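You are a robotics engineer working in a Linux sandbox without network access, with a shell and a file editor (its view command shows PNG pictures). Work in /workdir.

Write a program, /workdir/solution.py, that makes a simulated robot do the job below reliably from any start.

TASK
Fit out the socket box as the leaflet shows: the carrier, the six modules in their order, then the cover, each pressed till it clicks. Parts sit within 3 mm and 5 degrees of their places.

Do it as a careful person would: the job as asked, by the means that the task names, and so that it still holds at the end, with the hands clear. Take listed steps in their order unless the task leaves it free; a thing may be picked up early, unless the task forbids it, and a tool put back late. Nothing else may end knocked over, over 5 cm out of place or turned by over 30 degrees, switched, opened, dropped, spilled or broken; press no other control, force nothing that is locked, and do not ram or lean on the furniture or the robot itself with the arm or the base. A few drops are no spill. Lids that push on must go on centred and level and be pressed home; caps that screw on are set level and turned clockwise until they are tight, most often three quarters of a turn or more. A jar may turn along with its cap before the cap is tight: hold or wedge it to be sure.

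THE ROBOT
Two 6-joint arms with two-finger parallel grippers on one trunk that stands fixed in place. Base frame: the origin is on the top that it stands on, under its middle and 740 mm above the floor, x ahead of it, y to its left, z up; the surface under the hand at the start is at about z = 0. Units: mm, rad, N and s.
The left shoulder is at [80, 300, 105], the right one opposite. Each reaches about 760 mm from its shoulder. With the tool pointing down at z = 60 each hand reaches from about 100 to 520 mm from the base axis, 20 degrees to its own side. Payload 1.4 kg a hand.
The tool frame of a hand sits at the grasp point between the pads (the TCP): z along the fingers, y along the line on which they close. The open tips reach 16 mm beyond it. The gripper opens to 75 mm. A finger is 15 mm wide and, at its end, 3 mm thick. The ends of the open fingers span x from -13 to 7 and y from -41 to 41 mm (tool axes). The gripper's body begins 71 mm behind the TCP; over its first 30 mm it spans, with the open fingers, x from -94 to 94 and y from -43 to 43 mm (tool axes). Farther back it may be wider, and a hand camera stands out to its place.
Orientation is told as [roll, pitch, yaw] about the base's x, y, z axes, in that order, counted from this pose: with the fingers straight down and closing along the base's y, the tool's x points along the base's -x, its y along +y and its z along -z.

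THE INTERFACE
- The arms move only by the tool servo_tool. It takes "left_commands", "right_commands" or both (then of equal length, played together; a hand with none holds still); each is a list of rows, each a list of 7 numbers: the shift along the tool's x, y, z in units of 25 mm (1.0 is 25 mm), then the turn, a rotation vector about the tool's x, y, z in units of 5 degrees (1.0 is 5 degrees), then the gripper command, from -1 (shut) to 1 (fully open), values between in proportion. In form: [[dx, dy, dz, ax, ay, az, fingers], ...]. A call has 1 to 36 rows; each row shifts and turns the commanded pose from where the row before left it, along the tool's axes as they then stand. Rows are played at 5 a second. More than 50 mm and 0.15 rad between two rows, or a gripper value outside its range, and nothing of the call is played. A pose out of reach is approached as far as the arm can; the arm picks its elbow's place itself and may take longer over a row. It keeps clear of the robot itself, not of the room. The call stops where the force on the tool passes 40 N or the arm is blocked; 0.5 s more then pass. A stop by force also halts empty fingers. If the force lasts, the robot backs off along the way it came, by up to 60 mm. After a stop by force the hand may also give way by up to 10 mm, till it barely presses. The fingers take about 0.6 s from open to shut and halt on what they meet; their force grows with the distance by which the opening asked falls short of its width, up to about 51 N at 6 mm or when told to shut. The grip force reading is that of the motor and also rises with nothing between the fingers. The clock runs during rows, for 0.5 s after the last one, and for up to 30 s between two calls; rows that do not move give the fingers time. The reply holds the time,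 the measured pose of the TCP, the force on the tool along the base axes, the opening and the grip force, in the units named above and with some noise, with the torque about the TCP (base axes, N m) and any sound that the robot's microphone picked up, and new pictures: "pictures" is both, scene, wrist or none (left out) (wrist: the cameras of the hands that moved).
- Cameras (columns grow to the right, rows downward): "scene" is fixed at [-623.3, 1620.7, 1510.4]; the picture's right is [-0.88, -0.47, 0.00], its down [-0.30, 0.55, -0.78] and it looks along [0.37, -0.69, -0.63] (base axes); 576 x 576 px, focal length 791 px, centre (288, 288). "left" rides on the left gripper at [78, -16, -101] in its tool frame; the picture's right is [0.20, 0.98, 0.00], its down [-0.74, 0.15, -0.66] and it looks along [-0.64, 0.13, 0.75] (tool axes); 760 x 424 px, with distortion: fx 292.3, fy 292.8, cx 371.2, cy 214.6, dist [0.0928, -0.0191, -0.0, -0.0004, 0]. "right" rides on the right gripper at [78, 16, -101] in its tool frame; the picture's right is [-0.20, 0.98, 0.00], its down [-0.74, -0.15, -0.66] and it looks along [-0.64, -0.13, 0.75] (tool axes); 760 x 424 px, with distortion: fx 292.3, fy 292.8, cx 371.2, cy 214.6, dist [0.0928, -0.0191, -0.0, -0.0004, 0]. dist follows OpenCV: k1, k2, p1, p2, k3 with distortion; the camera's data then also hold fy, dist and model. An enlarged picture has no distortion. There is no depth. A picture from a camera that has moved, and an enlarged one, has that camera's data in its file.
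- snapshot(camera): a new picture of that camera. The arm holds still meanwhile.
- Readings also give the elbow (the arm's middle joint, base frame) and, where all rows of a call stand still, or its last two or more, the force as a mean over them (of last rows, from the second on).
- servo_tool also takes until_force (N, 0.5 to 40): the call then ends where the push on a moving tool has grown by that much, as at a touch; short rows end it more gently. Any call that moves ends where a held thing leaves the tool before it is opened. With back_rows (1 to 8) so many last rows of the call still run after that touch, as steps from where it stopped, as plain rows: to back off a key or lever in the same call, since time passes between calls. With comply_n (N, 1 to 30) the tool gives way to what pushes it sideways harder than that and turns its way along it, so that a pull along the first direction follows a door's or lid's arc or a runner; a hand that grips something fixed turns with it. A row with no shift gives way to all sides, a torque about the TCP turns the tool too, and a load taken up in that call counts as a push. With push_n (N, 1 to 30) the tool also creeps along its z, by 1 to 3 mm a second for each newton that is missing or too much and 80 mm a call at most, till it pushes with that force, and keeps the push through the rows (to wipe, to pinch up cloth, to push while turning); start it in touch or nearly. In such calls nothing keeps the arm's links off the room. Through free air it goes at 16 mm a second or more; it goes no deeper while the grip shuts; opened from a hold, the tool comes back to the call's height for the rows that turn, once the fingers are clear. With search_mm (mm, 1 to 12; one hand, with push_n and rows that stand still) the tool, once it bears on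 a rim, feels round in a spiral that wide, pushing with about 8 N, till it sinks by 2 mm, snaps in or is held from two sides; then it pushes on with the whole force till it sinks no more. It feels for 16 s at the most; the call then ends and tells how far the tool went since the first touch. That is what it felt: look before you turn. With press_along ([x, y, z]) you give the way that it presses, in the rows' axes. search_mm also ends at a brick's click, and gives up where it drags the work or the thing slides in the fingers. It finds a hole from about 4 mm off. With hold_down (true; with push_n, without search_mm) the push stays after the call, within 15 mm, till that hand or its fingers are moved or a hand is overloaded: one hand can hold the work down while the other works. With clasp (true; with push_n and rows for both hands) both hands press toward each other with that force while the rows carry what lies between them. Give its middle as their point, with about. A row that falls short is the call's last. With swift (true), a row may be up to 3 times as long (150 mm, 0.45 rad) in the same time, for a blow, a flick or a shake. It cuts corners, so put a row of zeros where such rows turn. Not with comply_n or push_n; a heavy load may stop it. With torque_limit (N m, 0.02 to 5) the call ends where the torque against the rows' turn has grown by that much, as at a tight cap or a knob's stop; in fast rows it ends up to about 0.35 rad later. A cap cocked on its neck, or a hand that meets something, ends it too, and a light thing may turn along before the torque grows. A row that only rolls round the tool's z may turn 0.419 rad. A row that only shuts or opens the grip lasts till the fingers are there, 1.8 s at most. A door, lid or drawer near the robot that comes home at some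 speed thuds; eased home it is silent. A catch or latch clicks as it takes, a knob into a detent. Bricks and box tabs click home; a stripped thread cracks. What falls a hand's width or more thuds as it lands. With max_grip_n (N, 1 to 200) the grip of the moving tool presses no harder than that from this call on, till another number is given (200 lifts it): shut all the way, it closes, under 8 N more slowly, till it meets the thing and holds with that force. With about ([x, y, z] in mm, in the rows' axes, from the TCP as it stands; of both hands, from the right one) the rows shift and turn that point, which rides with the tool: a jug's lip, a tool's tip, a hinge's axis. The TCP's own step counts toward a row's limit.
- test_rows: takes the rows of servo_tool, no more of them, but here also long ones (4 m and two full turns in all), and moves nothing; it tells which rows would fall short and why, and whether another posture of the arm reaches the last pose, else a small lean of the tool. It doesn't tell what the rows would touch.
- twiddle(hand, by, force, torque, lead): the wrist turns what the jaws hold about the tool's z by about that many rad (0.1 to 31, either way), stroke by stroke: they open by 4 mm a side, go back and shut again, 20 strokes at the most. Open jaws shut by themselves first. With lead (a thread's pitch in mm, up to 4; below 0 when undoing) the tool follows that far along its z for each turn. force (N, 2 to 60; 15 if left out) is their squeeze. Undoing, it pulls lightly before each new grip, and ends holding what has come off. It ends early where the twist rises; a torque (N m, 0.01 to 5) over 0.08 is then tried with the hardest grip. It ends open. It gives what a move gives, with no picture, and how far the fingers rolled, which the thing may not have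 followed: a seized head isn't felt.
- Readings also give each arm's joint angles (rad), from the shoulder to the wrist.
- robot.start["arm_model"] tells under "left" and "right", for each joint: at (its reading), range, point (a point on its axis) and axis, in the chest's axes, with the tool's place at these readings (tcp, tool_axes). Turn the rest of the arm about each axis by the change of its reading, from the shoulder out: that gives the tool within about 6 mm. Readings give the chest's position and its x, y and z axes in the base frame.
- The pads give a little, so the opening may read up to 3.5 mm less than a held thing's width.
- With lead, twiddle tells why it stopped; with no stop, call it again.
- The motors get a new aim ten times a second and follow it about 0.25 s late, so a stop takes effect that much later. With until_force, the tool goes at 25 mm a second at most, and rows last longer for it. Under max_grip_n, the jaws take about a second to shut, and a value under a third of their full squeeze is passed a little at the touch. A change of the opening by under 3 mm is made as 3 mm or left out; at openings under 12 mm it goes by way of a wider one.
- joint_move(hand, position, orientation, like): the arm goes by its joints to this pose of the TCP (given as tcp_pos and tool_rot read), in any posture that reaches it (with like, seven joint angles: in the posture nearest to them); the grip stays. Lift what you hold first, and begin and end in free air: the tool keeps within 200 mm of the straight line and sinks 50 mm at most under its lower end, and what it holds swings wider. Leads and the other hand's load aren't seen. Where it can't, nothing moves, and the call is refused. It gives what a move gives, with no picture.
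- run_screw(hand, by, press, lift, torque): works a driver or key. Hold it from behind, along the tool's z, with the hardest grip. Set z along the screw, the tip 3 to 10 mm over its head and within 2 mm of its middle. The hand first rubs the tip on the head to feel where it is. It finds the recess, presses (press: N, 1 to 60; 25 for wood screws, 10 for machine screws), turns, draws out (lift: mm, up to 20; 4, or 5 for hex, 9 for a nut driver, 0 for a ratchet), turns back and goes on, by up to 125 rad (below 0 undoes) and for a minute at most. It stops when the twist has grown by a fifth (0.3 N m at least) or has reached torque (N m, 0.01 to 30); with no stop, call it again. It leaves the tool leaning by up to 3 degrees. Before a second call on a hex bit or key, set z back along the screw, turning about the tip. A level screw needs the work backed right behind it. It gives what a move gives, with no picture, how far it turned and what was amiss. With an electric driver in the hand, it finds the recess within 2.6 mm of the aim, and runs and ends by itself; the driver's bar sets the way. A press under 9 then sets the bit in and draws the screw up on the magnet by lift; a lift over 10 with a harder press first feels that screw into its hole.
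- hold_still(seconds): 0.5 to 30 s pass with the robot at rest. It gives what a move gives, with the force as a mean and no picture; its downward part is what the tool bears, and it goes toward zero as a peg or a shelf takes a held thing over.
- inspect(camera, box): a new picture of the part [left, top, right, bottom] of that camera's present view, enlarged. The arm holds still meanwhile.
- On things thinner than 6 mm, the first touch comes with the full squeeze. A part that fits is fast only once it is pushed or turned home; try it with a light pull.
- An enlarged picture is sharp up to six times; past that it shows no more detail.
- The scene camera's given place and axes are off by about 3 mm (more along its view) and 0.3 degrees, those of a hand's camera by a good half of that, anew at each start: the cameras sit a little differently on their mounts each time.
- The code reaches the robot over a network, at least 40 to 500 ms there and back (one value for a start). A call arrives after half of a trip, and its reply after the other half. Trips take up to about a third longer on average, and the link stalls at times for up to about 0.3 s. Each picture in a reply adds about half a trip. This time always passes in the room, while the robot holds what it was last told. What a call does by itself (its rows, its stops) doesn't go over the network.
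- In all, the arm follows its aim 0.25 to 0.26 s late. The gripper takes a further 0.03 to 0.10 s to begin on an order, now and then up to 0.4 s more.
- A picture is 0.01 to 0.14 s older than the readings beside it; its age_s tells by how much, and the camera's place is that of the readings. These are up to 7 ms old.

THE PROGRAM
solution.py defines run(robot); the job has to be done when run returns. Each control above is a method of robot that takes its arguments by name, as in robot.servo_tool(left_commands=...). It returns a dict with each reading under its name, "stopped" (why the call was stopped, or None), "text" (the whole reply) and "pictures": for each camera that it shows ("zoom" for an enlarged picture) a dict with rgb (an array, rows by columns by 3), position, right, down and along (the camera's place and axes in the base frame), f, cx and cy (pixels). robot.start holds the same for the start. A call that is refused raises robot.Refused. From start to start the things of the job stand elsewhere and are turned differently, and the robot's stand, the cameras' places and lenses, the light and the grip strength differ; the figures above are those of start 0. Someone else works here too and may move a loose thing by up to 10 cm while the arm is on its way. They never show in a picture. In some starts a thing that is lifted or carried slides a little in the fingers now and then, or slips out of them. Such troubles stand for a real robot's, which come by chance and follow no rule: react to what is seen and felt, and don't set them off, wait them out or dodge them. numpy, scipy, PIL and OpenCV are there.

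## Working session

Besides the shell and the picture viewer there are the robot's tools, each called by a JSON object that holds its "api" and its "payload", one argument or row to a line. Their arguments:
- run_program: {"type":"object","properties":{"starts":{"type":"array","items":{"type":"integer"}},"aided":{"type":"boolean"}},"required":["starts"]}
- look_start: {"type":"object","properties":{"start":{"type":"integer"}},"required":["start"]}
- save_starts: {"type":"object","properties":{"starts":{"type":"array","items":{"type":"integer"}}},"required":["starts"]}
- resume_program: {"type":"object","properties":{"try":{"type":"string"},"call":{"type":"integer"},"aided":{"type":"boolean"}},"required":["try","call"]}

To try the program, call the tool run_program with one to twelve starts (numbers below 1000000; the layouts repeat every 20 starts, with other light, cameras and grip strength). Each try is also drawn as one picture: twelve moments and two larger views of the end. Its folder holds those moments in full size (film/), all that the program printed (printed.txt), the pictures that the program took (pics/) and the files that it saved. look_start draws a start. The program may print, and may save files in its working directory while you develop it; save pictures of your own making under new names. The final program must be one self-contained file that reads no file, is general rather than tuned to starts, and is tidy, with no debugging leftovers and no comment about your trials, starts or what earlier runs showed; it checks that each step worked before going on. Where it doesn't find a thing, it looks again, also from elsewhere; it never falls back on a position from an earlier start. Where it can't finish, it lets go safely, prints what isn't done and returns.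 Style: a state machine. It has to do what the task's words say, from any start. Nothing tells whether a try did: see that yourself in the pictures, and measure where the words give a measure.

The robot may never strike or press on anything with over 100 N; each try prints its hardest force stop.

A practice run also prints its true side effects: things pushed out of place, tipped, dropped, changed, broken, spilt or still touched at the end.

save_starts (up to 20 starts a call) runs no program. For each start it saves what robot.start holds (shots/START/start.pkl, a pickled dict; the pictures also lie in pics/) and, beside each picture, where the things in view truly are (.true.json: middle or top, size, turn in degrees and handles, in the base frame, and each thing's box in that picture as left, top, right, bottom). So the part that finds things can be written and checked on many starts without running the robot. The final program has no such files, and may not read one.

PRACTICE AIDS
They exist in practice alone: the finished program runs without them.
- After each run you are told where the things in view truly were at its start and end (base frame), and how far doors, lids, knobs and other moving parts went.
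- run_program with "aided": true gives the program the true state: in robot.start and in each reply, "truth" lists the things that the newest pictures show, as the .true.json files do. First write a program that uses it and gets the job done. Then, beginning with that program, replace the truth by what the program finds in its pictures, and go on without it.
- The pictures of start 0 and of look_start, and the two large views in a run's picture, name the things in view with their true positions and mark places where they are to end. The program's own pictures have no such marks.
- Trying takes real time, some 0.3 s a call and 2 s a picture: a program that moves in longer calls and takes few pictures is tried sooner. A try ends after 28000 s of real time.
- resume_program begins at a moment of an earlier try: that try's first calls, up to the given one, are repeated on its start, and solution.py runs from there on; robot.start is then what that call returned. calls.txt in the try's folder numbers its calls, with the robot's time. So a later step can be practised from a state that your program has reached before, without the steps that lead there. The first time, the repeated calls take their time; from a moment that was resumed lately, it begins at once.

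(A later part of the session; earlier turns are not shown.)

{"api": "run_program", "payload": {
  "starts": [49,57,58,60,61,62,63,64,65,66,67,68],
  "aided": true
}}

```text
start 49: the program ran to its end; ended at 1107 s after 600 calls; force stops 0; side effects: none; picture: runs/028_start49/film.png
truly, at the start (base frame, mm): socket box middle [293.0, 83.0, 29.0], turned -93.0 degrees; carrier frame middle [161.0, 301.0, 13.0], turned -91.0 degrees; white power socket middle [365.0, -318.0, 28.0], turned 166.0 degrees; black rocker module middle [271.0, -116.0, 20.0], turned 102.0 degrees; yellow charger module middle [380.0, -192.0, 20.0], turned 37.0 degrees; green pilot light middle [269.0, -213.0, 20.0], turned 85.0 degrees; blue dimmer module middle [180.0, -108.0, 17.0], turned 177.0 degrees; red power socket middle [190.0, -186.0, 28.0], turned 178.0 degrees; cover frame middle [394.0, 423.0, 18.0], turned -23.0 degrees; socket module board middle [286.0, -212.0, 5.0], turned -93.0 degrees; socket cover board middle [275.0, 377.0, 5.0], turned -92.0 degrees; socket strip leaflet middle [525.0, 77.0, 133.0], turned -92.0 degrees
truly, at the end (base frame, mm): socket box middle [293.0, 83.0, 29.0], turned -93.0 degrees; carrier frame middle [293.0, 83.0, 59.0], turned -93.0 degrees; white power socket middle [297.0, 153.0, 61.0], turned -93.0 degrees; black rocker module middle [295.0, 118.0, 62.0], turned -93.0 degrees; yellow charger module middle [295.0, 94.0, 61.0], turned -93.0 degrees; green pilot light middle [293.0, 71.0, 62.0], turned -93.0 degrees; blue dimmer module middle [292.0, 47.0, 65.0], turned -93.0 degrees; red power socket middle [290.0, 13.0, 61.0], turned -93.0 degrees; cover frame middle [293.0, 83.0, 68.0], turned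 -93.0 degrees; socket cover board middle [275.0, 377.0, 5.0], turned -92.0 degrees; socket module board middle [286.0, -212.0, 5.0], turned -93.0 degrees
265 lower the black rocker did not go in
All parts are fitted.
JUDGE ok 11111111 states {'survey': 1, 'pick': 13, 'approach': 9, 'set_down': 4}

start 57: the program ran to its end; ended at 1522 s after 898 calls; force stops 0; side effects: none; picture: runs/028_start57/film.png
truly, at the start (base frame, mm): socket box middle [262.0, -22.0, 29.0], turned -95.0 degrees; carrier frame middle [326.0, 217.0, 16.0], turned 169.0 degrees; white power socket middle [400.0, -391.0, 28.0], turned -139.0 degrees; black rocker module middle [226.0, -246.0, 19.0], turned -169.0 degrees; yellow charger module middle [311.0, -394.0, 20.0], turned -111.0 degrees; green pilot light middle [353.0, -218.0, 20.0], turned 9.0 degrees; blue dimmer module middle [425.0, -255.0, 20.0], turned 97.0 degrees; red power socket middle [212.0, -314.0, 24.0], turned 172.0 degrees; cover frame middle [423.0, 299.0, 19.0], turned 178.0 degrees; socket cover board middle [327.0, 309.0, 5.0], turned -95.0 degrees; socket module board middle [330.0, -320.0, 5.0], turned -90.0 degrees; socket strip leaflet middle [570.0, -47.0, 133.0], turned -90.0 degrees
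truly, at the end (base frame, mm): socket box middle [262.0, -22.0, 29.0], turned -95.0 degrees; carrier frame middle [262.0, -22.0, 59.0], turned 85.0 degrees; white power socket middle [268.0, 48.0, 61.0], turned -95.0 degrees; black rocker module middle [265.0, 13.0, 62.0], turned 85.0 degrees; yellow charger module middle [263.0, -10.0, 61.0], turned 85.0 degrees; green pilot light middle [261.0, -34.0, 62.0], turned -95.0 degrees; blue dimmer module middle [259.0, -57.0, 64.0], turned -95.0 degrees; red power socket middle [256.0, -91.0, 61.0], turned 84.0 degrees; cover frame middle [262.0, -22.0, 68.0], turned 85.0 degrees; socket module board middle [330.0, -320.0, 5.0], turned -90.0 degrees; socket cover board middle [327.0, 309.0, 5.0], turned -95.0 degrees
229 pick the fingers did not get round the black rocker
277 pick the fingers did not get round the black rocker
301 pick the fingers did not get round the black rocker
336 pick the fingers did not get round the red socket
781 lower the blue dimmer did not go in
All parts are fitted.
JUDGE ok 11111111 states {'survey': 1, 'pick': 29, 'approach': 9, 'set_down': 7}

start 58: the program ran to its end; ended at 2021 s after 1024 calls; force stops 0; side effects: none; picture: runs/028_start58/film.png
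truly, at the start (base frame, mm): socket box middle [248.0, 35.0, 29.0], turned 179.0 degrees; carrier frame middle [212.0, 253.0, 16.0], turned 56.0 degrees; white power socket middle [393.0, -270.0, 25.0], turned -93.0 degrees; black rocker module middle [166.0, -291.0, 17.0], turned -180.0 degrees; yellow charger module middle [249.0, -274.0, 20.0], turned 88.0 degrees; green pilot light middle [299.0, -180.0, 20.0], turned 173.0 degrees; blue dimmer module middle [228.0, -161.0, 20.0], turned 93.0 degrees; red power socket middle [340.0, -100.0, 26.0], turned 138.0 degrees; cover frame middle [333.0, 333.0, 19.0], turned -84.0 degrees; socket cover board middle [282.0, 327.0, 5.0], turned -84.0 degrees; socket module board middle [280.0, -220.0, 5.0], turned -90.0 degrees; socket strip leaflet middle [527.0, 103.0, 133.0], turned -91.0 degrees
truly, at the end (base frame, mm): socket box middle [248.0, 35.0, 29.0], turned 179.0 degrees; carrier frame middle [248.0, 35.0, 59.0], turned -1.0 degrees; white power socket middle [318.0, 33.0, 61.0], turned -2.0 degrees; black rocker module middle [283.0, 35.0, 62.0], turned 179.0 degrees; yellow charger module middle [259.0, 35.0, 61.0], turned 179.0 degrees; green pilot light middle [236.0, 35.0, 62.0], turned -1.0 degrees; blue dimmer module middle [229.0, -153.0, 20.0], turned 92.0 degrees; red power socket middle [342.0, -95.0, 26.0], turned 137.0 degrees; cover frame middle [333.0, 333.0, 19.0], turned -84.0 degrees; socket module board middle [279.0, -214.0, 5.0], turned -92.0 degrees; socket cover board middle [282.0, 327.0, 5.0], turned -84.0 degrees; socket strip leaflet middle [527.0, 103.0, 133.0], turned -91.0 degrees
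190 pick the white socket is not as it was
330 pick the fingers did not get round the black rocker
441 lower the black rocker did not go in
468 lower the black rocker did not go in
525 lower the black rocker did not go in
550 lower the black rocker did not go in
774 lower the yellow charger did not go in
893 lower the yellow charger did not go in
973 set_down the green pilot light is not as it was
1020 pick the arm fell short
The right arm could not clear away: the arm fell short.
Not fitted: blue dimmer, red socket, cover.
JUDGE ['blue dimmer [-19.5 188.3] -35.0 yaw -87.0 tilt 85', 'red socket [-166.3  128.3] -43.0 yaw -42.0 tilt 16', 'cover [ -79.8 -299.4] -49.0 yaw -83.0 tilt 0'] 11111000 states {'survey': 1, 'pick': 23, 'approach': 11, 'set_down': 5, 'search': 1}

start 60: the program ran to its end; ended at 1005 s after 563 calls; force stops 0; side effects: none; picture: runs/028_start60/film.png
truly, at the start (base frame, mm): socket box middle [244.0, 71.0, 29.0], turned -44.0 degrees; carrier frame middle [175.0, 425.0, 16.0], turned -20.0 degrees; white power socket middle [302.0, -226.0, 28.0], turned 18.0 degrees; black rocker module middle [367.0, -287.0, 20.0], turned -16.0 degrees; yellow charger module middle [267.0, -337.0, 20.0], turned -159.0 degrees; green pilot light middle [383.0, -189.0, 20.0], turned 91.0 degrees; blue dimmer module middle [173.0, -153.0, 17.0], turned -180.0 degrees; red power socket middle [173.0, -259.0, 25.0], turned -178.0 degrees; cover frame middle [324.0, 377.0, 19.0], turned -94.0 degrees; socket module board middle [286.0, -246.0, 5.0], turned -90.0 degrees; socket cover board middle [272.0, 381.0, 5.0], turned -94.0 degrees; socket strip leaflet middle [518.0, 85.0, 133.0], turned -91.0 degrees
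truly, at the end (base frame, mm): socket box middle [244.0, 71.0, 29.0], turned -44.0 degrees; carrier frame middle [244.0, 71.0, 59.0], turned -44.0 degrees; white power socket middle [193.0, 120.0, 61.0], turned -44.0 degrees; black rocker module middle [218.0, 96.0, 62.0], turned -43.0 degrees; yellow charger module middle [235.0, 79.0, 61.0], turned -44.0 degrees; green pilot light middle [252.0, 63.0, 62.0], turned -44.0 degrees; blue dimmer module middle [269.0, 47.0, 64.0], turned 136.0 degrees; red power socket middle [295.0, 23.0, 61.0], turned -43.0 degrees; cover frame middle [244.0, 71.0, 68.0], turned 136.0 degrees; socket cover board middle [272.0, 381.0, 5.0], turned -94.0 degrees; socket module board middle [286.0, -246.0, 5.0], turned -90.0 degrees
All parts are fitted.
JUDGE ok 11111111 states {'survey': 1, 'pick': 13, 'approach': 8, 'set_down': 5}

start 61: the program ran to its end; ended at 1184 s after 694 calls; force stops 0; side effects: none; picture: runs/028_start61/film.png
truly, at the start (base frame, mm): socket box middle [315.0, 24.0, 29.0], turned -130.0 degrees; carrier frame middle [238.0, 281.0, 16.0], turned 144.0 degrees; white power socket middle [400.0, -332.0, 28.0], turned 165.0 degrees; yellow charger module middle [293.0, -194.0, 20.0], turned 120.0 degrees; green pilot light middle [380.0, -195.0, 29.0], turned -90.0 degrees; blue dimmer module middle [336.0, -291.0, 20.0], turned 12.0 degrees; red power socket middle [254.0, -275.0, 28.0], turned 135.0 degrees; cover frame middle [439.0, 385.0, 19.0], turned 54.0 degrees; socket cover board middle [333.0, 322.0, 5.0], turned -93.0 degrees; socket module board middle [330.0, -270.0, 5.0], turned -90.0 degrees; socket strip leaflet middle [574.0, 39.0, 133.0], turned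 -88.0 degrees
truly, at the end (base frame, mm): socket box middle [315.0, 24.0, 29.0], turned -130.0 degrees; carrier frame middle [315.0, 24.0, 59.0], turned -130.0 degrees; white power socket middle [360.0, 77.0, 61.0], turned -130.0 degrees; black rocker module middle [338.0, 50.0, 62.0], turned -130.0 degrees; yellow charger module middle [323.0, 32.0, 61.0], turned -130.0 degrees; green pilot light middle [307.0, 15.0, 62.0], turned -130.0 degrees; blue dimmer module middle [292.0, -4.0, 64.0], turned -130.0 degrees; red power socket middle [270.0, -30.0, 61.0], turned -130.0 degrees; cover frame middle [315.0, 24.0, 68.0], turned 50.0 degrees; socket cover board middle [333.0, 322.0, 5.0], turned -93.0 degrees; socket module board middle [330.0, -270.0, 5.0], turned -90.0 degrees
All parts are fitted.
JUDGE ok 11111111 states {'survey': 1, 'pick': 16, 'approach': 8, 'set_down': 4}

start 62: the program ran to its end; ended at 1161 s after 587 calls; force stops 0; side effects: none; picture: runs/028_start62/film.png
truly, at the start (base frame, mm): socket box middle [279.0, 11.0, 29.0], turned 176.0 degrees; carrier frame middle [225.0, 257.0, 16.0], turned 7.0 degrees; white power socket middle [387.0, -310.0, 28.0], turned 7.0 degrees; black rocker module middle [222.0, -180.0, 18.0], turned 165.0 degrees; yellow charger module middle [243.0, -358.0, 20.0], turned 164.0 degrees; green pilot light middle [316.0, -182.0, 20.0], turned -116.0 degrees; blue dimmer module middle [442.0, -196.0, 17.0], turned 0.0 degrees; red power socket middle [259.0, -279.0, 28.0], turned 61.0 degrees; cover frame middle [406.0, 422.0, 19.0], turned 54.0 degrees; socket module board middle [330.0, -270.0, 5.0], turned -90.0 degrees; socket cover board middle [325.0, 340.0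, 5.0], turned -89.0 degrees; socket strip leaflet middle [570.0, 20.0, 133.0], turned -90.0 degrees; grille filter board middle [300.0, 200.0, -310.0], turned -90.0 degrees
truly, at the end (base frame, mm): socket box middle [279.0, 11.0, 29.0], turned 177.0 degrees; carrier frame middle [279.0, 11.0, 59.0], turned -3.0 degrees; white power socket middle [349.0, 7.0, 61.0], turned -4.0 degrees; black rocker module middle [314.0, 9.0, 62.0], turned 177.0 degrees; yellow charger module middle [291.0, 11.0, 61.0], turned -4.0 degrees; green pilot light middle [267.0, 12.0, 62.0], turned -4.0 degrees; blue dimmer module middle [244.0, 13.0, 64.0], turned -4.0 degrees; red power socket middle [209.0, 16.0, 61.0], turned 176.0 degrees; cover frame middle [279.0, 11.0, 68.0], turned -3.0 degrees; socket cover board middle [325.0, 340.0, 5.0], turned -89.0 degrees; socket module board middle [330.0, -270.0, 5.0], turned -90.0 degrees
347 pick the green pilot light is not as it was
All parts are fitted.
JUDGE ok 11111111 states {'survey': 1, 'pick': 14, 'approach': 8, 'set_down': 5, 'search': 1}

start 63: the program ran to its end; ended at 938 s after 583 calls; force stops 0; side effects: none; picture: runs/028_start63/film.png
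truly, at the start (base frame, mm): socket box middle [278.0, -32.0, 29.0], turned 2.0 degrees; carrier frame middle [267.0, 339.0, 16.0], turned 109.0 degrees; white power socket middle [383.0, -428.0, 26.0], turned 147.0 degrees; black rocker module middle [381.0, -213.0, 20.0], turned 38.0 degrees; yellow charger module middle [293.0, -399.0, 20.0], turned -20.0 degrees; green pilot light middle [431.0, -276.0, 17.0], turned 2.0 degrees; blue dimmer module middle [432.0, -343.0, 17.0], turned 2.0 degrees; red power socket middle [332.0, -317.0, 28.0], turned 106.0 degrees; cover frame middle [437.0, 319.0, 19.0], turned -140.0 degrees; socket cover board middle [341.0, 296.0, 5.0], turned -90.0 degrees; socket module board middle [320.0, -309.0, 5.0], turned -88.0 degrees; socket strip leaflet middle [570.0, -30.0, 133.0], turned -90.0 degrees
truly, at the end (base frame, mm): socket box middle [278.0, -32.0, 29.0], turned 2.0 degrees; carrier frame middle [278.0, -32.0, 59.0], turned -178.0 degrees; white power socket middle [208.0, -34.0, 61.0], turned -178.0 degrees; black rocker module middle [243.0, -33.0, 62.0], turned -178.0 degrees; yellow charger module middle [267.0, -32.0, 61.0], turned -178.0 degrees; green pilot light middle [290.0, -31.0, 62.0], turned -178.0 degrees; blue dimmer module middle [314.0, -31.0, 64.0], turned -178.0 degrees; red power socket middle [348.0, -29.0, 61.0], turned -178.0 degrees; cover frame middle [278.0, -32.0, 68.0], turned -178.0 degrees; socket module board middle [320.0, -309.0, 5.0], turned -88.0 degrees; socket cover board middle [341.0, 296.0, 5.0], turned -90.0 degrees
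All parts are fitted.
JUDGE ok 11111111 states {'survey': 1, 'pick': 12, 'approach': 8, 'set_down': 4}

start 64: the program ran to its end; ended at 864 s after 526 calls; force stops 0; side effects: none; picture: runs/028_start64/film.png
truly, at the start (base frame, mm): socket box middle [315.0, 17.0, 29.0], turned 60.0 degrees; carrier frame middle [248.0, 306.0, 16.0], turned -112.0 degrees; white power socket middle [390.0, -208.0, 28.0], turned -18.0 degrees; black rocker module middle [219.0, -382.0, 16.0], turned -180.0 degrees; yellow charger module middle [280.0, -340.0, 28.0], turned -90.0 degrees; green pilot light middle [347.0, -289.0, 20.0], turned -87.0 degrees; blue dimmer module middle [245.0, -191.0, 20.0], turned -125.0 degrees; red power socket middle [254.0, -286.0, 28.0], turned -18.0 degrees; cover frame middle [424.0, 391.0, 19.0], turned 75.0 degrees; socket cover board middle [332.0, 327.0, 5.0], turned -95.0 degrees; socket module board middle [330.0, -270.0, 5.0], turned -90.0 degrees; socket strip leaflet middle [576.0, 11.0, 133.0], turned -90.0 degrees
truly, at the end (base frame, mm): socket box middle [315.0, 17.0, 29.0], turned 60.0 degrees; carrier frame middle [315.0, 17.0, 59.0], turned -120.0 degrees; white power socket middle [280.0, -44.0, 61.0], turned 60.0 degrees; black rocker module middle [297.0, -14.0, 62.0], turned -120.0 degrees; yellow charger module middle [309.0, 7.0, 61.0], turned 60.0 degrees; green pilot light middle [321.0, 27.0, 62.0], turned -120.0 degrees; blue dimmer module middle [333.0, 47.0, 64.0], turned -120.0 degrees; red power socket middle [350.0, 77.0, 61.0], turned 60.0 degrees; cover frame middle [315.0, 17.0, 68.0], turned 60.0 degrees; socket cover board middle [332.0, 327.0, 5.0], turned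 -95.0 degrees; socket module board middle [330.0, -270.0, 5.0], turned -90.0 degrees
All parts are fitted.
JUDGE ok 11111111 states {'survey': 1, 'pick': 12, 'approach': 8, 'set_down': 4}

start 65: the program ran to its end; ended at 1120 s after 578 calls; force stops 0; side effects: none; picture: runs/028_start65/film.png
truly, at the start (base frame, mm): socket box middle [267.0, 134.0, 29.0], turned -176.0 degrees; carrier frame middle [253.0, 432.0, 16.0], turned 52.0 degrees; white power socket middle [343.0, -325.0, 28.0], turned 104.0 degrees; black rocker module middle [284.0, -147.0, 20.0], turned -129.0 degrees; yellow charger module middle [428.0, -279.0, 16.0], turned 16.0 degrees; green pilot light middle [228.0, -116.0, 20.0], turned 164.0 degrees; blue dimmer module middle [351.0, -99.0, 17.0], turned 92.0 degrees; red power socket middle [262.0, -289.0, 28.0], turned 146.0 degrees; cover frame middle [438.0, 412.0, 19.0], turned -53.0 degrees; socket cover board middle [329.0, 386.0, 5.0], turned -92.0 degrees; socket module board middle [314.0, -221.0, 5.0], turned -88.0 degrees; socket strip leaflet middle [564.0, -20.0, 133.0], turned -90.0 degrees
truly, at the end (base frame, mm): socket box middle [267.0, 134.0, 29.0], turned -176.0 degrees; carrier frame middle [267.0, 134.0, 59.0], turned 4.0 degrees; white power socket middle [337.0, 139.0, 61.0], turned -176.0 degrees; black rocker module middle [302.0, 136.0, 62.0], turned -176.0 degrees; yellow charger module middle [279.0, 134.0, 61.0], turned -176.0 degrees; green pilot light middle [255.0, 133.0, 62.0], turned 4.0 degrees; blue dimmer module middle [232.0, 131.0, 64.0], turned -176.0 degrees; red power socket middle [198.0, 128.0, 61.0], turned -176.0 degrees; cover frame middle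 [267.0, 134.0, 68.0], turned -176.0 degrees; socket cover board middle [329.0, 386.0, 5.0], turned -92.0 degrees; socket module board middle [314.0, -221.0, 5.0], turned -88.0 degrees
All parts are fitted.
JUDGE ok 11111111 states {'survey': 1, 'pick': 15, 'approach': 8, 'set_down': 7}

start 66: the program ran to its end; ended at 1146 s after 603 calls; force stops 0; side effects: none; picture: runs/028_start66/film.png
truly, at the start (base frame, mm): socket box middle [286.0, 192.0, 29.0], turned -10.0 degrees; carrier frame middle [239.0, 449.0, 16.0], turned 3.0 degrees; white power socket middle [380.0, -140.0, 28.0], turned -90.0 degrees; black rocker module middle [423.0, -66.0, 20.0], turned 99.0 degrees; yellow charger module middle [294.0, -187.0, 18.0], turned -105.0 degrees; green pilot light middle [359.0, -11.0, 20.0], turned -70.0 degrees; blue dimmer module middle [368.0, 51.0, 15.0], turned 90.0 degrees; red power socket middle [311.0, -75.0, 28.0], turned -69.0 degrees; cover frame middle [250.0, 609.0, 19.0], turned 112.0 degrees; socket strip leaflet middle [574.0, 159.0, 133.0], turned -87.0 degrees; socket module board middle [330.0, -70.0, 5.0], turned -90.0 degrees; socket cover board middle [325.0, 543.0, 5.0], turned -85.0 degrees
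truly, at the end (base frame, mm): socket box middle [286.0, 192.0, 29.0], turned -10.0 degrees; carrier frame middle [286.0, 192.0, 59.0], turned -10.0 degrees; white power socket middle [217.0, 204.0, 61.0], turned -10.0 degrees; black rocker module middle [251.0, 198.0, 62.0], turned 170.0 degrees; yellow charger module middle [275.0, 194.0, 61.0], turned 170.0 degrees; green pilot light middle [298.0, 190.0, 62.0], turned 170.0 degrees; blue dimmer module middle [321.0, 186.0, 64.0], turned 170.0 degrees; red power socket middle [355.0, 180.0, 61.0], turned -10.0 degrees; cover frame middle [286.0, 192.0, 68.0], turned -10.0 degrees; socket cover board middle [325.0, 543.0, 5.0], turned -85.0 degrees
333 pick the green pilot light is not as it was
All parts are fitted.
JUDGE ok 11111111 states {'survey': 1, 'pick': 14, 'approach': 8, 'set_down': 5, 'search': 1}

start 67: the program ran to its end; ended at 1007 s after 493 calls; force stops 0; side effects: none; picture: runs/028_start67/film.png
truly, at the start (base frame, mm): socket box middle [297.0, -65.0, 29.0], turned -16.0 degrees; carrier frame middle [267.0, 238.0, 16.0], turned -88.0 degrees; white power socket middle [435.0, -401.0, 25.0], turned 10.0 degrees; black rocker module middle [261.0, -260.0, 19.0], turned 76.0 degrees; yellow charger module middle [229.0, -453.0, 20.0], turned -58.0 degrees; green pilot light middle [396.0, -481.0, 20.0], turned -67.0 degrees; blue dimmer module middle [304.0, -472.0, 20.0], turned -88.0 degrees; red power socket middle [353.0, -381.0, 28.0], turned 119.0 degrees; cover frame middle [436.0, 257.0, 18.0], turned 148.0 degrees; socket cover board middle [319.0, 240.0, 5.0], turned -88.0 degrees; socket module board middle [322.0, -378.0, 5.0], turned -94.0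 degrees; socket strip leaflet middle [569.0, -76.0, 133.0], turned -92.0 degrees
truly, at the end (base frame, mm): socket box middle [297.0, -65.0, 29.0], turned -16.0 degrees; carrier frame middle [297.0, -65.0, 59.0], turned -16.0 degrees; white power socket middle [230.0, -45.0, 61.0], turned -16.0 degrees; black rocker module middle [263.0, -55.0, 62.0], turned 164.0 degrees; yellow charger module middle [285.0, -62.0, 61.0], turned 164.0 degrees; green pilot light middle [308.0, -68.0, 62.0], turned 164.0 degrees; blue dimmer module middle [331.0, -75.0, 64.0], turned 164.0 degrees; red power socket middle [364.0, -85.0, 61.0], turned 164.0 degrees; cover frame middle [297.0, -65.0, 68.0], turned 164.0 degrees; socket module board middle [322.0, -378.0, 5.0], turned -94.0 degrees; socket cover board middle [319.0, 240.0, 5.0], turned -88.0 degrees
All parts are fitted.
JUDGE ok 11111111 states {'survey': 1, 'pick': 12, 'approach': 8, 'set_down': 4}

start 68: the program ran to its end; ended at 914 s after 522 calls; force stops 0; side effects: none; picture: runs/028_start68/film.png
truly, at the start (base frame, mm): socket box middle [296.0, -37.0, 29.0], turned -132.0 degrees; carrier frame middle [246.0, 291.0, 16.0], turned 75.0 degrees; white power socket middle [201.0, -428.0, 24.0], turned 175.0 degrees; black rocker module middle [327.0, -380.0, 20.0], turned 11.0 degrees; yellow charger module middle [395.0, -267.0, 20.0], turned -125.0 degrees; green pilot light middle [258.0, -255.0, 20.0], turned -50.0 degrees; blue dimmer module middle [404.0, -375.0, 20.0], turned 88.0 degrees; red power socket middle [264.0, -353.0, 28.0], turned -167.0 degrees; cover frame middle [381.0, 298.0, 19.0], turned -92.0 degrees; socket cover board middle [329.0,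 300.0, 5.0], turned -92.0 degrees; socket module board middle [322.0, -323.0, 5.0], turned -91.0 degrees; socket strip leaflet middle [574.0, -99.0, 133.0], turned -85.0 degrees
truly, at the end (base frame, mm): socket box middle [296.0, -37.0, 29.0], turned -132.0 degrees; carrier frame middle [296.0, -37.0, 59.0], turned 48.0 degrees; white power socket middle [342.0, 15.0, 61.0], turned -132.0 degrees; black rocker module middle [319.0, -11.0, 62.0], turned -132.0 degrees; yellow charger module middle [303.0, -28.0, 61.0], turned -131.0 degrees; green pilot light middle [288.0, -46.0, 62.0], turned -131.0 degrees; blue dimmer module middle [272.0, -63.0, 65.0], turned -131.0 degrees; red power socket middle [249.0, -89.0, 61.0], turned -132.0 degrees; cover frame middle [296.0, -37.0, 68.0], turned -131.0 degrees; socket module board middle [322.0, -323.0, 5.0], turned -91.0 degrees; socket cover board middle [329.0, 300.0, 5.0], turned -92.0 degrees
All parts are fitted.
JUDGE ok 11111111 states {'survey': 1, 'pick': 12, 'approach': 8, 'set_down': 4}
```

```bash
cd /workdir; cat dev/ctx.sh; head -24 runs/028_start58/log.txt | cut -c1-170; dev/ctx.sh 028_start58 300 560 190
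```

```text
#!/bin/bash
# ctx.sh RUN lo hi
awk -v lo=$2 -v hi=$3 '{n=substr($1,2)+0} n>=lo && n<=hi' /workdir/runs/$1/log.txt | sed 's/  */ /g; s/^\[\([0-9]*\) [0-9]*\]/\1/; s/\[ /[/g' | cut -c1-${4:-170}
[0 0] == survey 
[43 9] BADSIGHT right 0.56 0.64
[43 9] BADSIGHT right 0.62 0.15
[87 24] study cover 0.73  [ 1.   1.7 -0.5] tilt 1/0 yaw -0
[91 29] study carrier 0.77  [-0.9 -0.   0.5] tilt 1/0 yaw 0
[98 31] study yellow 0.74  [ 0.7 -0.5 -1.1] tilt 83/85 yaw 6
[103 33] study green 0.77  [ 0.3  0.1 -0.1] tilt 85/85 yaw 0
[107 36] study blue 0.72  [-0.8  0.3 -0.6] tilt 85/85 yaw -1
[111 38] study red 0.72  [ 0.9 -0.3 -0.6] tilt 16/16 yaw -0
[115 42] study white 0.62  [-0.7 -1.   0.4] tilt 20/21 yaw 0
[119 44] study black 0.71  [-0.1 -0.3 -1.1] tilt 80/80 yaw -0
[119 52] box [ 0.1  1.1 -0. ] yaw -0.4
[119 52] leaflet [2.7 2.3 0. ] yaw -0.3
[119 52] coverboard [ 2.2  1.7 -0.5] yaw 179.8
[119 52] moduleboard [ 1.3  0.4 -0.5] yaw -179.7
[119 52] missing []
[119 52] left [ 0.4  0.2  0.2  1.5 -2.1  3.5] [ 2.   1.1 -2.  -0.  -0.   0. ] [ 8.6  2.7 -1.8  0.2 -0.5  0. ]
[119 52] right [ 0.1 -0.1  0.3  0.8 -0.7  0.8] [-1.  -2.   0.2  0.2 -0.1  0. ] [ 6.  -1.1 -2.4 -0.4 -0.7  0. ]
[119 52] == choose 
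[119 52] CHOICE carrier left cost 0.5 lean 0 tool tilt 1 seat 0.311765994900961
[119 52] == pick 
[124 52] watch carrier 0.69 [ 0.3 -1.   0.4 -0.   0.1 -0. ] [ 0.  -0.3  0.9] tilt 1/0 yaw 0
[127 52] watch carrier 0.66 [-0.1  0.3  0.1 -1.   0.1  0. ] [-0.2 -0.3  1. ] tilt 1/0 yaw 0
[129 52] down [0.  0.6 0.6]
300 hold black 0.75 0.75 [0.3 -0.1 -0.1 -0.1 0.1 -0.5] inhand [0.5 0.3 13.2] [0.1 0. 57.3]
306 watch black 0.69 [1. 1.3 -2.1 0.8 0.8 1.7] [0.2 -1.5 1.3] tilt 86/85 yaw -39
306 == choose 
306 CHOICE black rocker right cost 7.8 lean 40 tool tilt 46 seat inf
306 == pick 
309 watch black 0.80 [1.9 -2.3 0.1 -0.2 -1.1 3.2] [-0. 0.9 -0.4] tilt 85/85 yaw -1
312 watch black 0.83 [-0.1 0.4 0.3 -0. 0.5 0.2] [-0.3 0.6 -0.3] tilt 85/85 yaw 0
318 TEXT None right hand out of reach, approached as far as the arm can: row 1 (row 1: the arm would meet the robot's body; short by 3.0 mm and 0.017 rad)
329 TEXT None right hand out of reach, approached as far as the arm can: row 2 (row 2: the arm would meet the robot's body; short by 4.0 mm and 0.017 rad)
330 down [-9.9 45.7 -32.3]
330 INTERRUPTED the fingers did not get round the black rocker
330 == recover 
331 TEXT None right hand out of reach, approached as far as the arm can: row 6 (row 6: joint 4 at its end (1 is at the shoulder); short by 7.0 mm and 0.0 rad)
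331 == choose 
331 CHOICE black rocker right cost 8.9 lean 50 tool tilt 35 seat inf
331 == pick 
334 watch black 0.61 [-1. 12.9 -1.5 -7.3 -0.2 2.7] [-1.9 1.7 0.6] tilt 85/85 yaw 19
337 watch black 0.82 [1.3 0.5 -1.3 -3.1 0.4 -1.4] [-0.6 1.2 -0.8] tilt 85/85 yaw 4
342 TEXT None right hand out of reach, approached as far as the arm can: row 2 (row 2: the arm would meet the robot's body; short by 3.0 mm and 0.017 rad)
351 TEXT None right hand out of reach, approached as far as the arm can: row 1 (row 1: the arm would meet the robot's body; short by 5.0 mm and 0.035 rad)
353 down [-1.2 0. -0.2]
354 grip 44.1 44.5
356 hold black 0.78 0.74 [-0.3 -0.3 0.1 -0.3 -0.2 -0.4] inhand [-5.9 0.6 19.7] [0.7 -57.3 -0.4]
356 == carry 
356 carry inf 7.132420391328853
356 == set_down 
358 hold black 0.79 0.77 [-0.1 -0.1 0.7 0.2 -0.3 -0. ] inhand [-5.4 0.6 19.2] [0.7 -57.3 -0.2]
364 watch black 0.69 [0.8 -1.1 -6.3 -1.9 -1.1 -0.6] [-0.4 0.6 1.2] tilt 1/0 yaw 0
364 == choose 
364 CHOICE black rocker right cost 1.0 lean 10 tool tilt 9 seat 0.7752087501283367
364 == pick 
367 watch black 0.73 [-0.4 0.2 -1.7 -0.8 0.2 -0. ] [-0.8 0.4 -0.5] tilt 1/0 yaw 0
370 watch black 0.74 [-0.5 0.3 -0.2 -0.2 -0. -0.3] [-1.3 0.1 -0.7] tilt 1/0 yaw -0
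371 == choose 
371 CHOICE black rocker right cost 1.7 lean 20 tool tilt 19 seat 0.3514256288561649
371 == pick 
373 watch black 0.74 [-0.1 -1.1 0.3 0.1 -0.1 -0.3] [-0.4 -0.6 -0.4] tilt 1/0 yaw -0
376 watch black 0.74 [0.2 0.4 -0.5 -0. -0.4 0. ] [-0.6 -0.2 -1. ] tilt 1/0 yaw -0
377 == choose 
377 CHOICE black rocker right cost 2.3 lean 10 tool tilt 11 seat 1.7733934431379605
377 == pick 
380 watch black 0.71 [-1.1 1.3 -0. 0.4 0.8 -0.1] [-2.3 -0.5 -1. ] tilt 2/0 yaw -0
383 watch black 0.66 [-0.1 0. 1.4 -0.1 -1.4 0.5] [-2.3 -0.5 0.4] tilt 0/0 yaw 0
384 == choose 
384 CHOICE black rocker right cost 2.7 lean 30 tool tilt 30 seat 0.34648687823728874
384 == pick 
386 watch black 0.76 [1. -2. -0.8 -0.4 0.7 -0.5] [-0.1 -0.7 -0.4] tilt 1/0 yaw -0
389 watch black 0.74 [1.2 1.5 -0.6 0.1 -0.1 0.2] [-0.7 1.1 -1.1] tilt 1/0 yaw -0
415 down [1.3 -1.9 -0.2]
416 grip 43.7 44.5
418 hold black 0.81 0.56 [-1.4 2.7 0.8 0. -0.2 -0.3] inhand [10.3 0.2 22.3] [-0.2 57.3 1.2]
418 == carry 
418 == approach 
421 box black 0.70 [-0.2 -0.6 -1.1 -0. -0. 0.3] 
422 hold black 0.76 0.76 [0.1 0. 0. -0. -0.2 -0. ] inhand [10.3 0.2 22.3] [0.2 -57.3 1.1]
422 == steer 
424 box black 0.65 [0.8 -0.4 0.9 0.1 -0. -0.2] 
424 over [5.7 0.8 16.9] [-5. -0.8 59.2 -1.4 0.5 -0.1] F [-1.8, -7.7, -4.2] w 43.7
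430 box black 0.61 [0.7 1.3 -0.8 -0. 0. -0.1] 
430 over [1.3 0.3 17.8] [-0.6 -0.3 44. 1.7 -0.7 -0.2] F [-3.1, -5.8, -3.5] w 43.7
439 box black 0.62 [-0.4 -0.8 0.1 -0. -0. 0.2] 
439 over [0.2 0.6 0.9] [0.5 0.5 27.1 1.8 -0.7 -0.2] F [-1.9, -4.9, -1.8] w 43.7
439 == lower 
440 lowered False [-4.2 -5.5 24. -1.9 1.1 -0.6] F [1.5, 4.7, 6.7] w 43.7
441 INTERRUPTED the black rocker did not go in
441 == recover 
441 == choose 
441 == carry 
441 == approach 
444 box black 0.69 [-2.5 1.4 0.3 -0.1 0. 0.1] 
445 hold black 0.77 0.77 [-0. -0. -0. -0.1 0. 0. ] inhand [10.3 0.2 22.3] [0.2 -57.3 1. ]
445 == steer 
447 box black 0.66 [2.3 -1.9 0.3 0.1 -0. -0.2] 
447 over [5.7 1.6 13.9] [-5.1 1.6 56.5 -0.9 0.4 -0.2] F [-1.8, -8.0, -3.6] w 43.7
452 box black 0.59 [0.6 1.4 -0.9 -0. -0. -0.2] 
452 over [1.7 1.4 18.5] [-1. -1.4 45.2 0.6 -0.5 -0.1] F [-1.3, -3.7, -1.6] w 43.7
466 box black 0.64 [-1.4 -0.2 0.3 -0. -0. -0. ] 
466 over [0.4 0.3 3.6] [1. -0.2 29.2 2.9 -1.6 -0.2] F [-1.8, -3.4, -0.9] w 43.7
466 == lower 
467 lowered False [-2.3 -5.1 23.7 -2. 0.9 -0. ] F [1.1, 4.8, 7.1] w 43.7
468 INTERRUPTED the black rocker did not go in
468 == recover 
468 == choose 
468 == carry 
468 == approach 
470 box black 0.70 [-1.4 0.3 0.2 -0.1 0. 0.1] 
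471 hold black 0.77 0.77 [-0. -0. -0. -0.1 -0. -0. ] inhand [10.3 0.2 22.3] [0.2 -57.3 1. ]
471 == steer 
473 box black 0.65 [2.1 -1.4 0.3 0.1 0. 0.1] 
473 over [4.5 0.2 12.7] [-2.5 0.2 55.3 -0.9 0.5 -0.2] F [-2.7, -7.6, -4.7] w 43.7
476 box black 0.63 [0.3 0.1 -0.5 0. -0. 0.1] 
476 over [0.2 1.8 18.4] [1.7 1.7 45. 0.9 -0.5 -0.1] F [-1.1, -3.9, -2.3] w 43.7
487 box black 0.64 [-0.8 0.7 0. -0.1 -0. -0.2] 
487 over [0.6 1.1 1.3] [2.4 -1.1 27.5 1.6 -0.8 0.2] F [-1.0, -3.6, -1.7] w 43.7
500 box black 0.62 [-0.9 0.5 -0.1 0. 0. -0.1] 
500 over [1.2 0.9 5.3] [0.7 -0.9 31.1 2.6 -1.3 -0.1] F [-1.8, -4.0, -0.8] w 43.7
514 box black 0.62 [0.5 0. 0.2 -0. 0. 0. ] 
514 over [1.6 1.1 3.8] [0.3 -1. 29.8 2.2 -1.1 -0.1] F [-1.1, -2.3, 1.3] w 43.7
523 box black 0.64 [0.7 -0.6 -0.1 -0. -0. 0.1] 
523 over [0.7 0.8 1.2] [1.3 0.8 26.5 1.3 -0.6 -0.2] F [-1.4, -4.3, -2.0] w 43.7
523 == lower 
524 lowered False [-1.3 -5.2 23.7 -2.2 1.1 -0.2] F [0.7, 2.9, 7.8] w 43.7
525 INTERRUPTED the black rocker did not go in
525 == recover 
525 == choose 
525 == carry 
525 == approach 
527 box black 0.71 [-1.8 0.7 0.2 -0. 0. -0.1] 
528 hold black 0.78 0.77 [0. -0. 0. -0.2 0.1 -0. ] inhand [10.3 0.2 22.3] [0.2 -57.3 0.8]
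528 == steer 
530 box black 0.64 [2.1 -1.6 -0.1 0.1 -0. 0.1] 
530 over [5.1 0.4 8.3] [-5.7 0.4 51. -0.6 0.4 -0.3] F [-2.7, -7.7, -3.6] w 43.7
534 box black 0.63 [0.2 0.3 -0.1 -0. 0. 0.1] 
534 over [1. 0.5 18. ] [0.2 0.5 44.7 0.7 -0.4 -0.2] F [-0.4, -2.7, -0.9] w 43.7
548 box black 0.62 [-0.1 0.5 0.1 -0. -0. -0. ] 
548 over [0.3 0.6 3.1] [-0.5 -0.5 29.4 1.5 -0.7 0.3] F [-1.5, -3.3, 0.1] w 43.7
548 == lower 
549 lowered False [-3.1 -3.8 23.5 -1.8 0.9 0.1] F [0.2, 3.0, 8.8] w 43.7
550 INTERRUPTED the black rocker did not go in
550 == recover 
550 == choose 
550 == carry 
550 == approach 
552 box black 0.69 [-1.8 1.1 0.3 -0.1 0. -0. ] 
553 hold black 0.77 0.77 [-0. 0. -0. -0.1 0. -0. ] inhand [10.3 0.2 22.3] [0.3 -57.3 0.7]
553 == steer 
555 box black 0.66 [1.8 -1.9 0. 0.1 0. -0. ] 
555 over [2.8 0.8 6.1] [-2.1 2.2 48.8 -0.5 0.1 -0.2] F [-1.8, -7.4, -3.2] w 43.7
560 box black 0.63 [0.3 0.4 -0.4 -0. -0. 0.1] 
560 over [0.5 0.7 16.6] [1.1 2.2 43.3 0.7 -0.2 0. ] F [1.3, -0.3, 2.2] w 43.7
```

```bash
cd /workdir; ls runs/028_start58 | grep -v "^ck" ; sed -n 312,333p runs/028_start58/calls.txt | cut -c1-260; grep -c "meet the robot" runs/02[478]*/log.txt | grep -v ":0"; grep -h "TEXT None" runs/02[478]*/log.txt | sed 's/.*TEXT None//; s/[0-9.]\+/N/g' | cut -c1-130 | sort | uniq -c | sort -rn | head
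```

```text
calls.txt
film
film.png
log.pkl
log.txt
pics
printed.txt
solution.py
312 759.4 s inspect
313 761.7 s servo_tool
314 763.1 s servo_tool
315 764.4 s servo_tool
316 765.8 s servo_tool
317 767.2 s servo_tool
318 768.4 s servo_tool
319 770.1 s servo_tool
320 771.6 s servo_tool
321 772.9 s servo_tool
322 774.2 s servo_tool
323 775.6 s servo_tool
324 777.0 s servo_tool
325 778.4 s servo_tool
326 779.9 s servo_tool
327 781.2 s servo_tool
328 782.6 s servo_tool
329 784.0 s servo_tool
330 785.5 s servo_tool
331 787.6 s servo_tool
332 791.9 s servo_tool
333 793.4 s servo_tool
runs/024_start38/log.txt:2
runs/024_start49/log.txt:1
runs/027_start55/log.txt:1
runs/028_start57/log.txt:1
runs/028_start58/log.txt:6
runs/028_start61/log.txt:2
    269  heard: snap
     15  the left forearm leant on something, up to N N
     13  right hand out of reach, approached as far as the arm can: row N (row N: the arm would meet the robot's body; short by N mm and N
      1  right hand out of reach, approached as far as the arm can: row N (row N: joint N at its end (N is at the shoulder); short by N mm
```

```bash
cd /workdir; dev/ctx.sh 028_start57 205 345 190
```

```text
205 lowered True [-0.3 -1.6 0.8 0. 0.3 0.2] F [1.7, 2.3, 2.7] w 43.9
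207 == verify white socket
208 == choose 
208 CHOICE black rocker right cost 19.6 lean 90 tool tilt 40 seat inf
208 == pick 
211 watch black 0.73 [2.1 0.5 -0.4 0.6 -0.1 0.1] [-1.5 -1.2 -2.2] tilt 79/78 yaw -2
214 watch black 0.75 [0.9 -0.1 0.7 -0.3 -1.3 -0. ] [-0.9 -0.5 -2.9] tilt 78/78 yaw 1
217 TEXT None right hand out of reach, approached as far as the arm can: row 3 (row 3: the arm would meet the robot's body; short by 4.0 mm and 0.0 rad)
229 down [4.7 1.5 -4.5]
229 INTERRUPTED the fingers did not get round the black rocker
229 == recover 
230 == choose 
230 CHOICE black rocker right cost 28.1 lean 80 tool tilt 19 seat inf
230 == pick 
234 watch black 0.72 [-2. -1.5 0. -0.1 0.7 -0.2] [-0.4 -1.2 -0.5] tilt 79/78 yaw -1
237 watch black 0.73 [0.2 -0.2 0. 0.1 0.1 -0.7] [-0.1 -1.2 -0.7] tilt 79/78 yaw -2
238 == choose 
238 CHOICE black rocker right cost 27.0 lean 90 tool tilt 41 seat inf
238 == pick 
241 watch black 0.73 [0.7 1.9 -0.2 -0.1 0.5 1. ] [-1.6 -0.7 -2. ] tilt 79/78 yaw -2
244 watch black 0.76 [1.3 -0.2 0.5 -0. -1.3 0.1] [-0.8 -0.3 -3.1] tilt 78/78 yaw 1
245 == choose 
245 CHOICE black rocker right cost 26.8 lean 80 tool tilt 19 seat inf
245 == pick 
248 watch black 0.70 [-2.3 -1. 0.2 0. 0.7 -0.2] [-0.7 -0.6 -0.6] tilt 79/78 yaw -1
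251 watch black 0.69 [0.2 -0.6 -0.2 0.2 0.2 -0.8] [-0.2 -1.1 -0.6] tilt 79/78 yaw -2
277 down [3.8 3.9 -3. ]
277 INTERRUPTED the fingers did not get round the black rocker
277 == recover 
278 == choose 
278 CHOICE black rocker right cost 29.4 lean 90 tool tilt 41 seat inf
278 == pick 
281 watch black 0.73 [1. 1.9 -0.3 -0. 0.4 1. ] [-1.5 -0.6 -2.3] tilt 79/78 yaw -2
284 watch black 0.75 [1. -0.4 0. -0.1 -1.2 0. ] [-0.8 -0.7 -3.1] tilt 78/78 yaw 1
301 down [2.1 1.4 -7.7]
301 INTERRUPTED the fingers did not get round the black rocker
301 == recover 
302 == choose 
302 CHOICE black rocker right cost 31.8 lean 80 tool tilt 19 seat inf
302 == pick 
306 watch black 0.72 [-2.2 -1.1 0.4 -0. 0.6 -1. ] [-0.6 -0.9 -0.6] tilt 79/78 yaw -2
306 == choose 
306 CHOICE black rocker right cost 35.3 lean 90 tool tilt 32 seat inf
306 == pick 
309 watch black 0.75 [2.4 1.5 -0.1 0.2 -1. 1.4] [-1. -0.2 -3.4] tilt 78/78 yaw 3
309 == choose 
309 CHOICE red socket right cost 7.4 lean 20 tool tilt 27 seat inf
309 == pick 
312 watch red 0.78 [-0.3 0.5 1.1 -4.1 0.5 -0.1] [-0.8 -0.2 0.1] tilt 18/18 yaw -0
315 watch red 0.78 [-0.1 0.4 0.5 3.2 0.1 -0.1] [-0.9 -0.6 0.6] tilt 18/18 yaw -0
336 down [2.4 2.1 -5.4]
336 INTERRUPTED the fingers did not get round the red socket
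336 == recover 
337 == choose 
337 CHOICE red socket right cost 7.7 lean 40 tool tilt 22 seat inf
337 == pick 
341 watch red 0.80 [2.5 -1.1 1.6 0.8 -2.9 -0.1] [-3.6 0.9 1.4] tilt 15/18 yaw -0
344 watch red 0.82 [-1. -0.7 0.3 -0.7 1.8 0.5] [-2.6 1.5 1.9] tilt 17/18 yaw 0
```

```bash
cd /workdir; grep -H "leant" runs/0[12]*/log.txt | cut -c1-150 | head -40; grep -H "meet the robot" runs/02*/log.txt | cut -c1-60,140-220
```

```text
runs/028_start61/log.txt:[280 77] TEXT None the left forearm leant on something, up to 9 N
runs/028_start61/log.txt:[281 77] TEXT None the left forearm leant on something, up to 10 N
runs/028_start61/log.txt:[282 77] TEXT None the left forearm leant on something, up to 11 N
runs/028_start61/log.txt:[283 77] TEXT None the left forearm leant on something, up to 12 N
runs/028_start61/log.txt:[284 77] TEXT None the left forearm leant on something, up to 12 N
runs/028_start61/log.txt:[285 77] TEXT None the left forearm leant on something, up to 13 N
runs/028_start61/log.txt:[286 77] TEXT None the left forearm leant on something, up to 13 N
runs/028_start61/log.txt:[287 77] TEXT None the left forearm leant on something, up to 13 N
runs/028_start61/log.txt:[288 77] TEXT None the left forearm leant on something, up to 13 N
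runs/028_start61/log.txt:[289 77] TEXT None the left forearm leant on something, up to 14 N
runs/028_start61/log.txt:[290 77] TEXT None the left forearm leant on something, up to 14 N
runs/028_start61/log.txt:[291 77] TEXT None the left forearm leant on something, up to 13 N
runs/028_start61/log.txt:[292 77] TEXT None the left forearm leant on something, up to 13 N
runs/028_start61/log.txt:[293 77] TEXT None the left forearm leant on something, up to 13 N
runs/028_start61/log.txt:[294 77] TEXT None the left forearm leant on something, up to 13 N
runs/024_start38/log.txt:[271 60] TEXT None right hand out o robot's body; short by 3.0 mm and 0.017 rad)
runs/024_start38/log.txt:[284 60] TEXT None right hand out o robot's body; short by 3.0 mm and 0.017 rad)
runs/024_start49/log.txt:[1097 116] TEXT None right hand out the robot's body; short by 3.0 mm and 0.105 rad)
runs/027_start55/log.txt:[562 101] TEXT None right hand out e robot's body; short by 4.0 mm and 0.017 rad) | heard: snap
runs/028_start57/log.txt:[217 58] TEXT None right hand out o robot's body; short by 4.0 mm and 0.0 rad)
runs/028_start58/log.txt:[318 72] TEXT None right hand out o robot's body; short by 3.0 mm and 0.017 rad)
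runs/028_start58/log.txt:[329 72] TEXT None right hand out o robot's body; short by 4.0 mm and 0.017 rad)
runs/028_start58/log.txt:[342 74] TEXT None right hand out o robot's body; short by 3.0 mm and 0.017 rad)
runs/028_start58/log.txt:[351 74] TEXT None right hand out o robot's body; short by 5.0 mm and 0.035 rad)
runs/028_start58/log.txt:[1018 126] TEXT None right hand out the robot's body; short by 3.0 mm and 0.105 rad)
runs/028_start58/log.txt:[1021 126] TEXT None right hand outhe robot's body; short by 21.0 mm and 0.087 rad)
runs/028_start61/log.txt:[214 60] TEXT None right hand out o robot's body; short by 3.0 mm and 0.0 rad)
runs/028_start61/log.txt:[215 60] TEXT None right hand out o robot's body; short by 5.0 mm and 0.0 rad)
```

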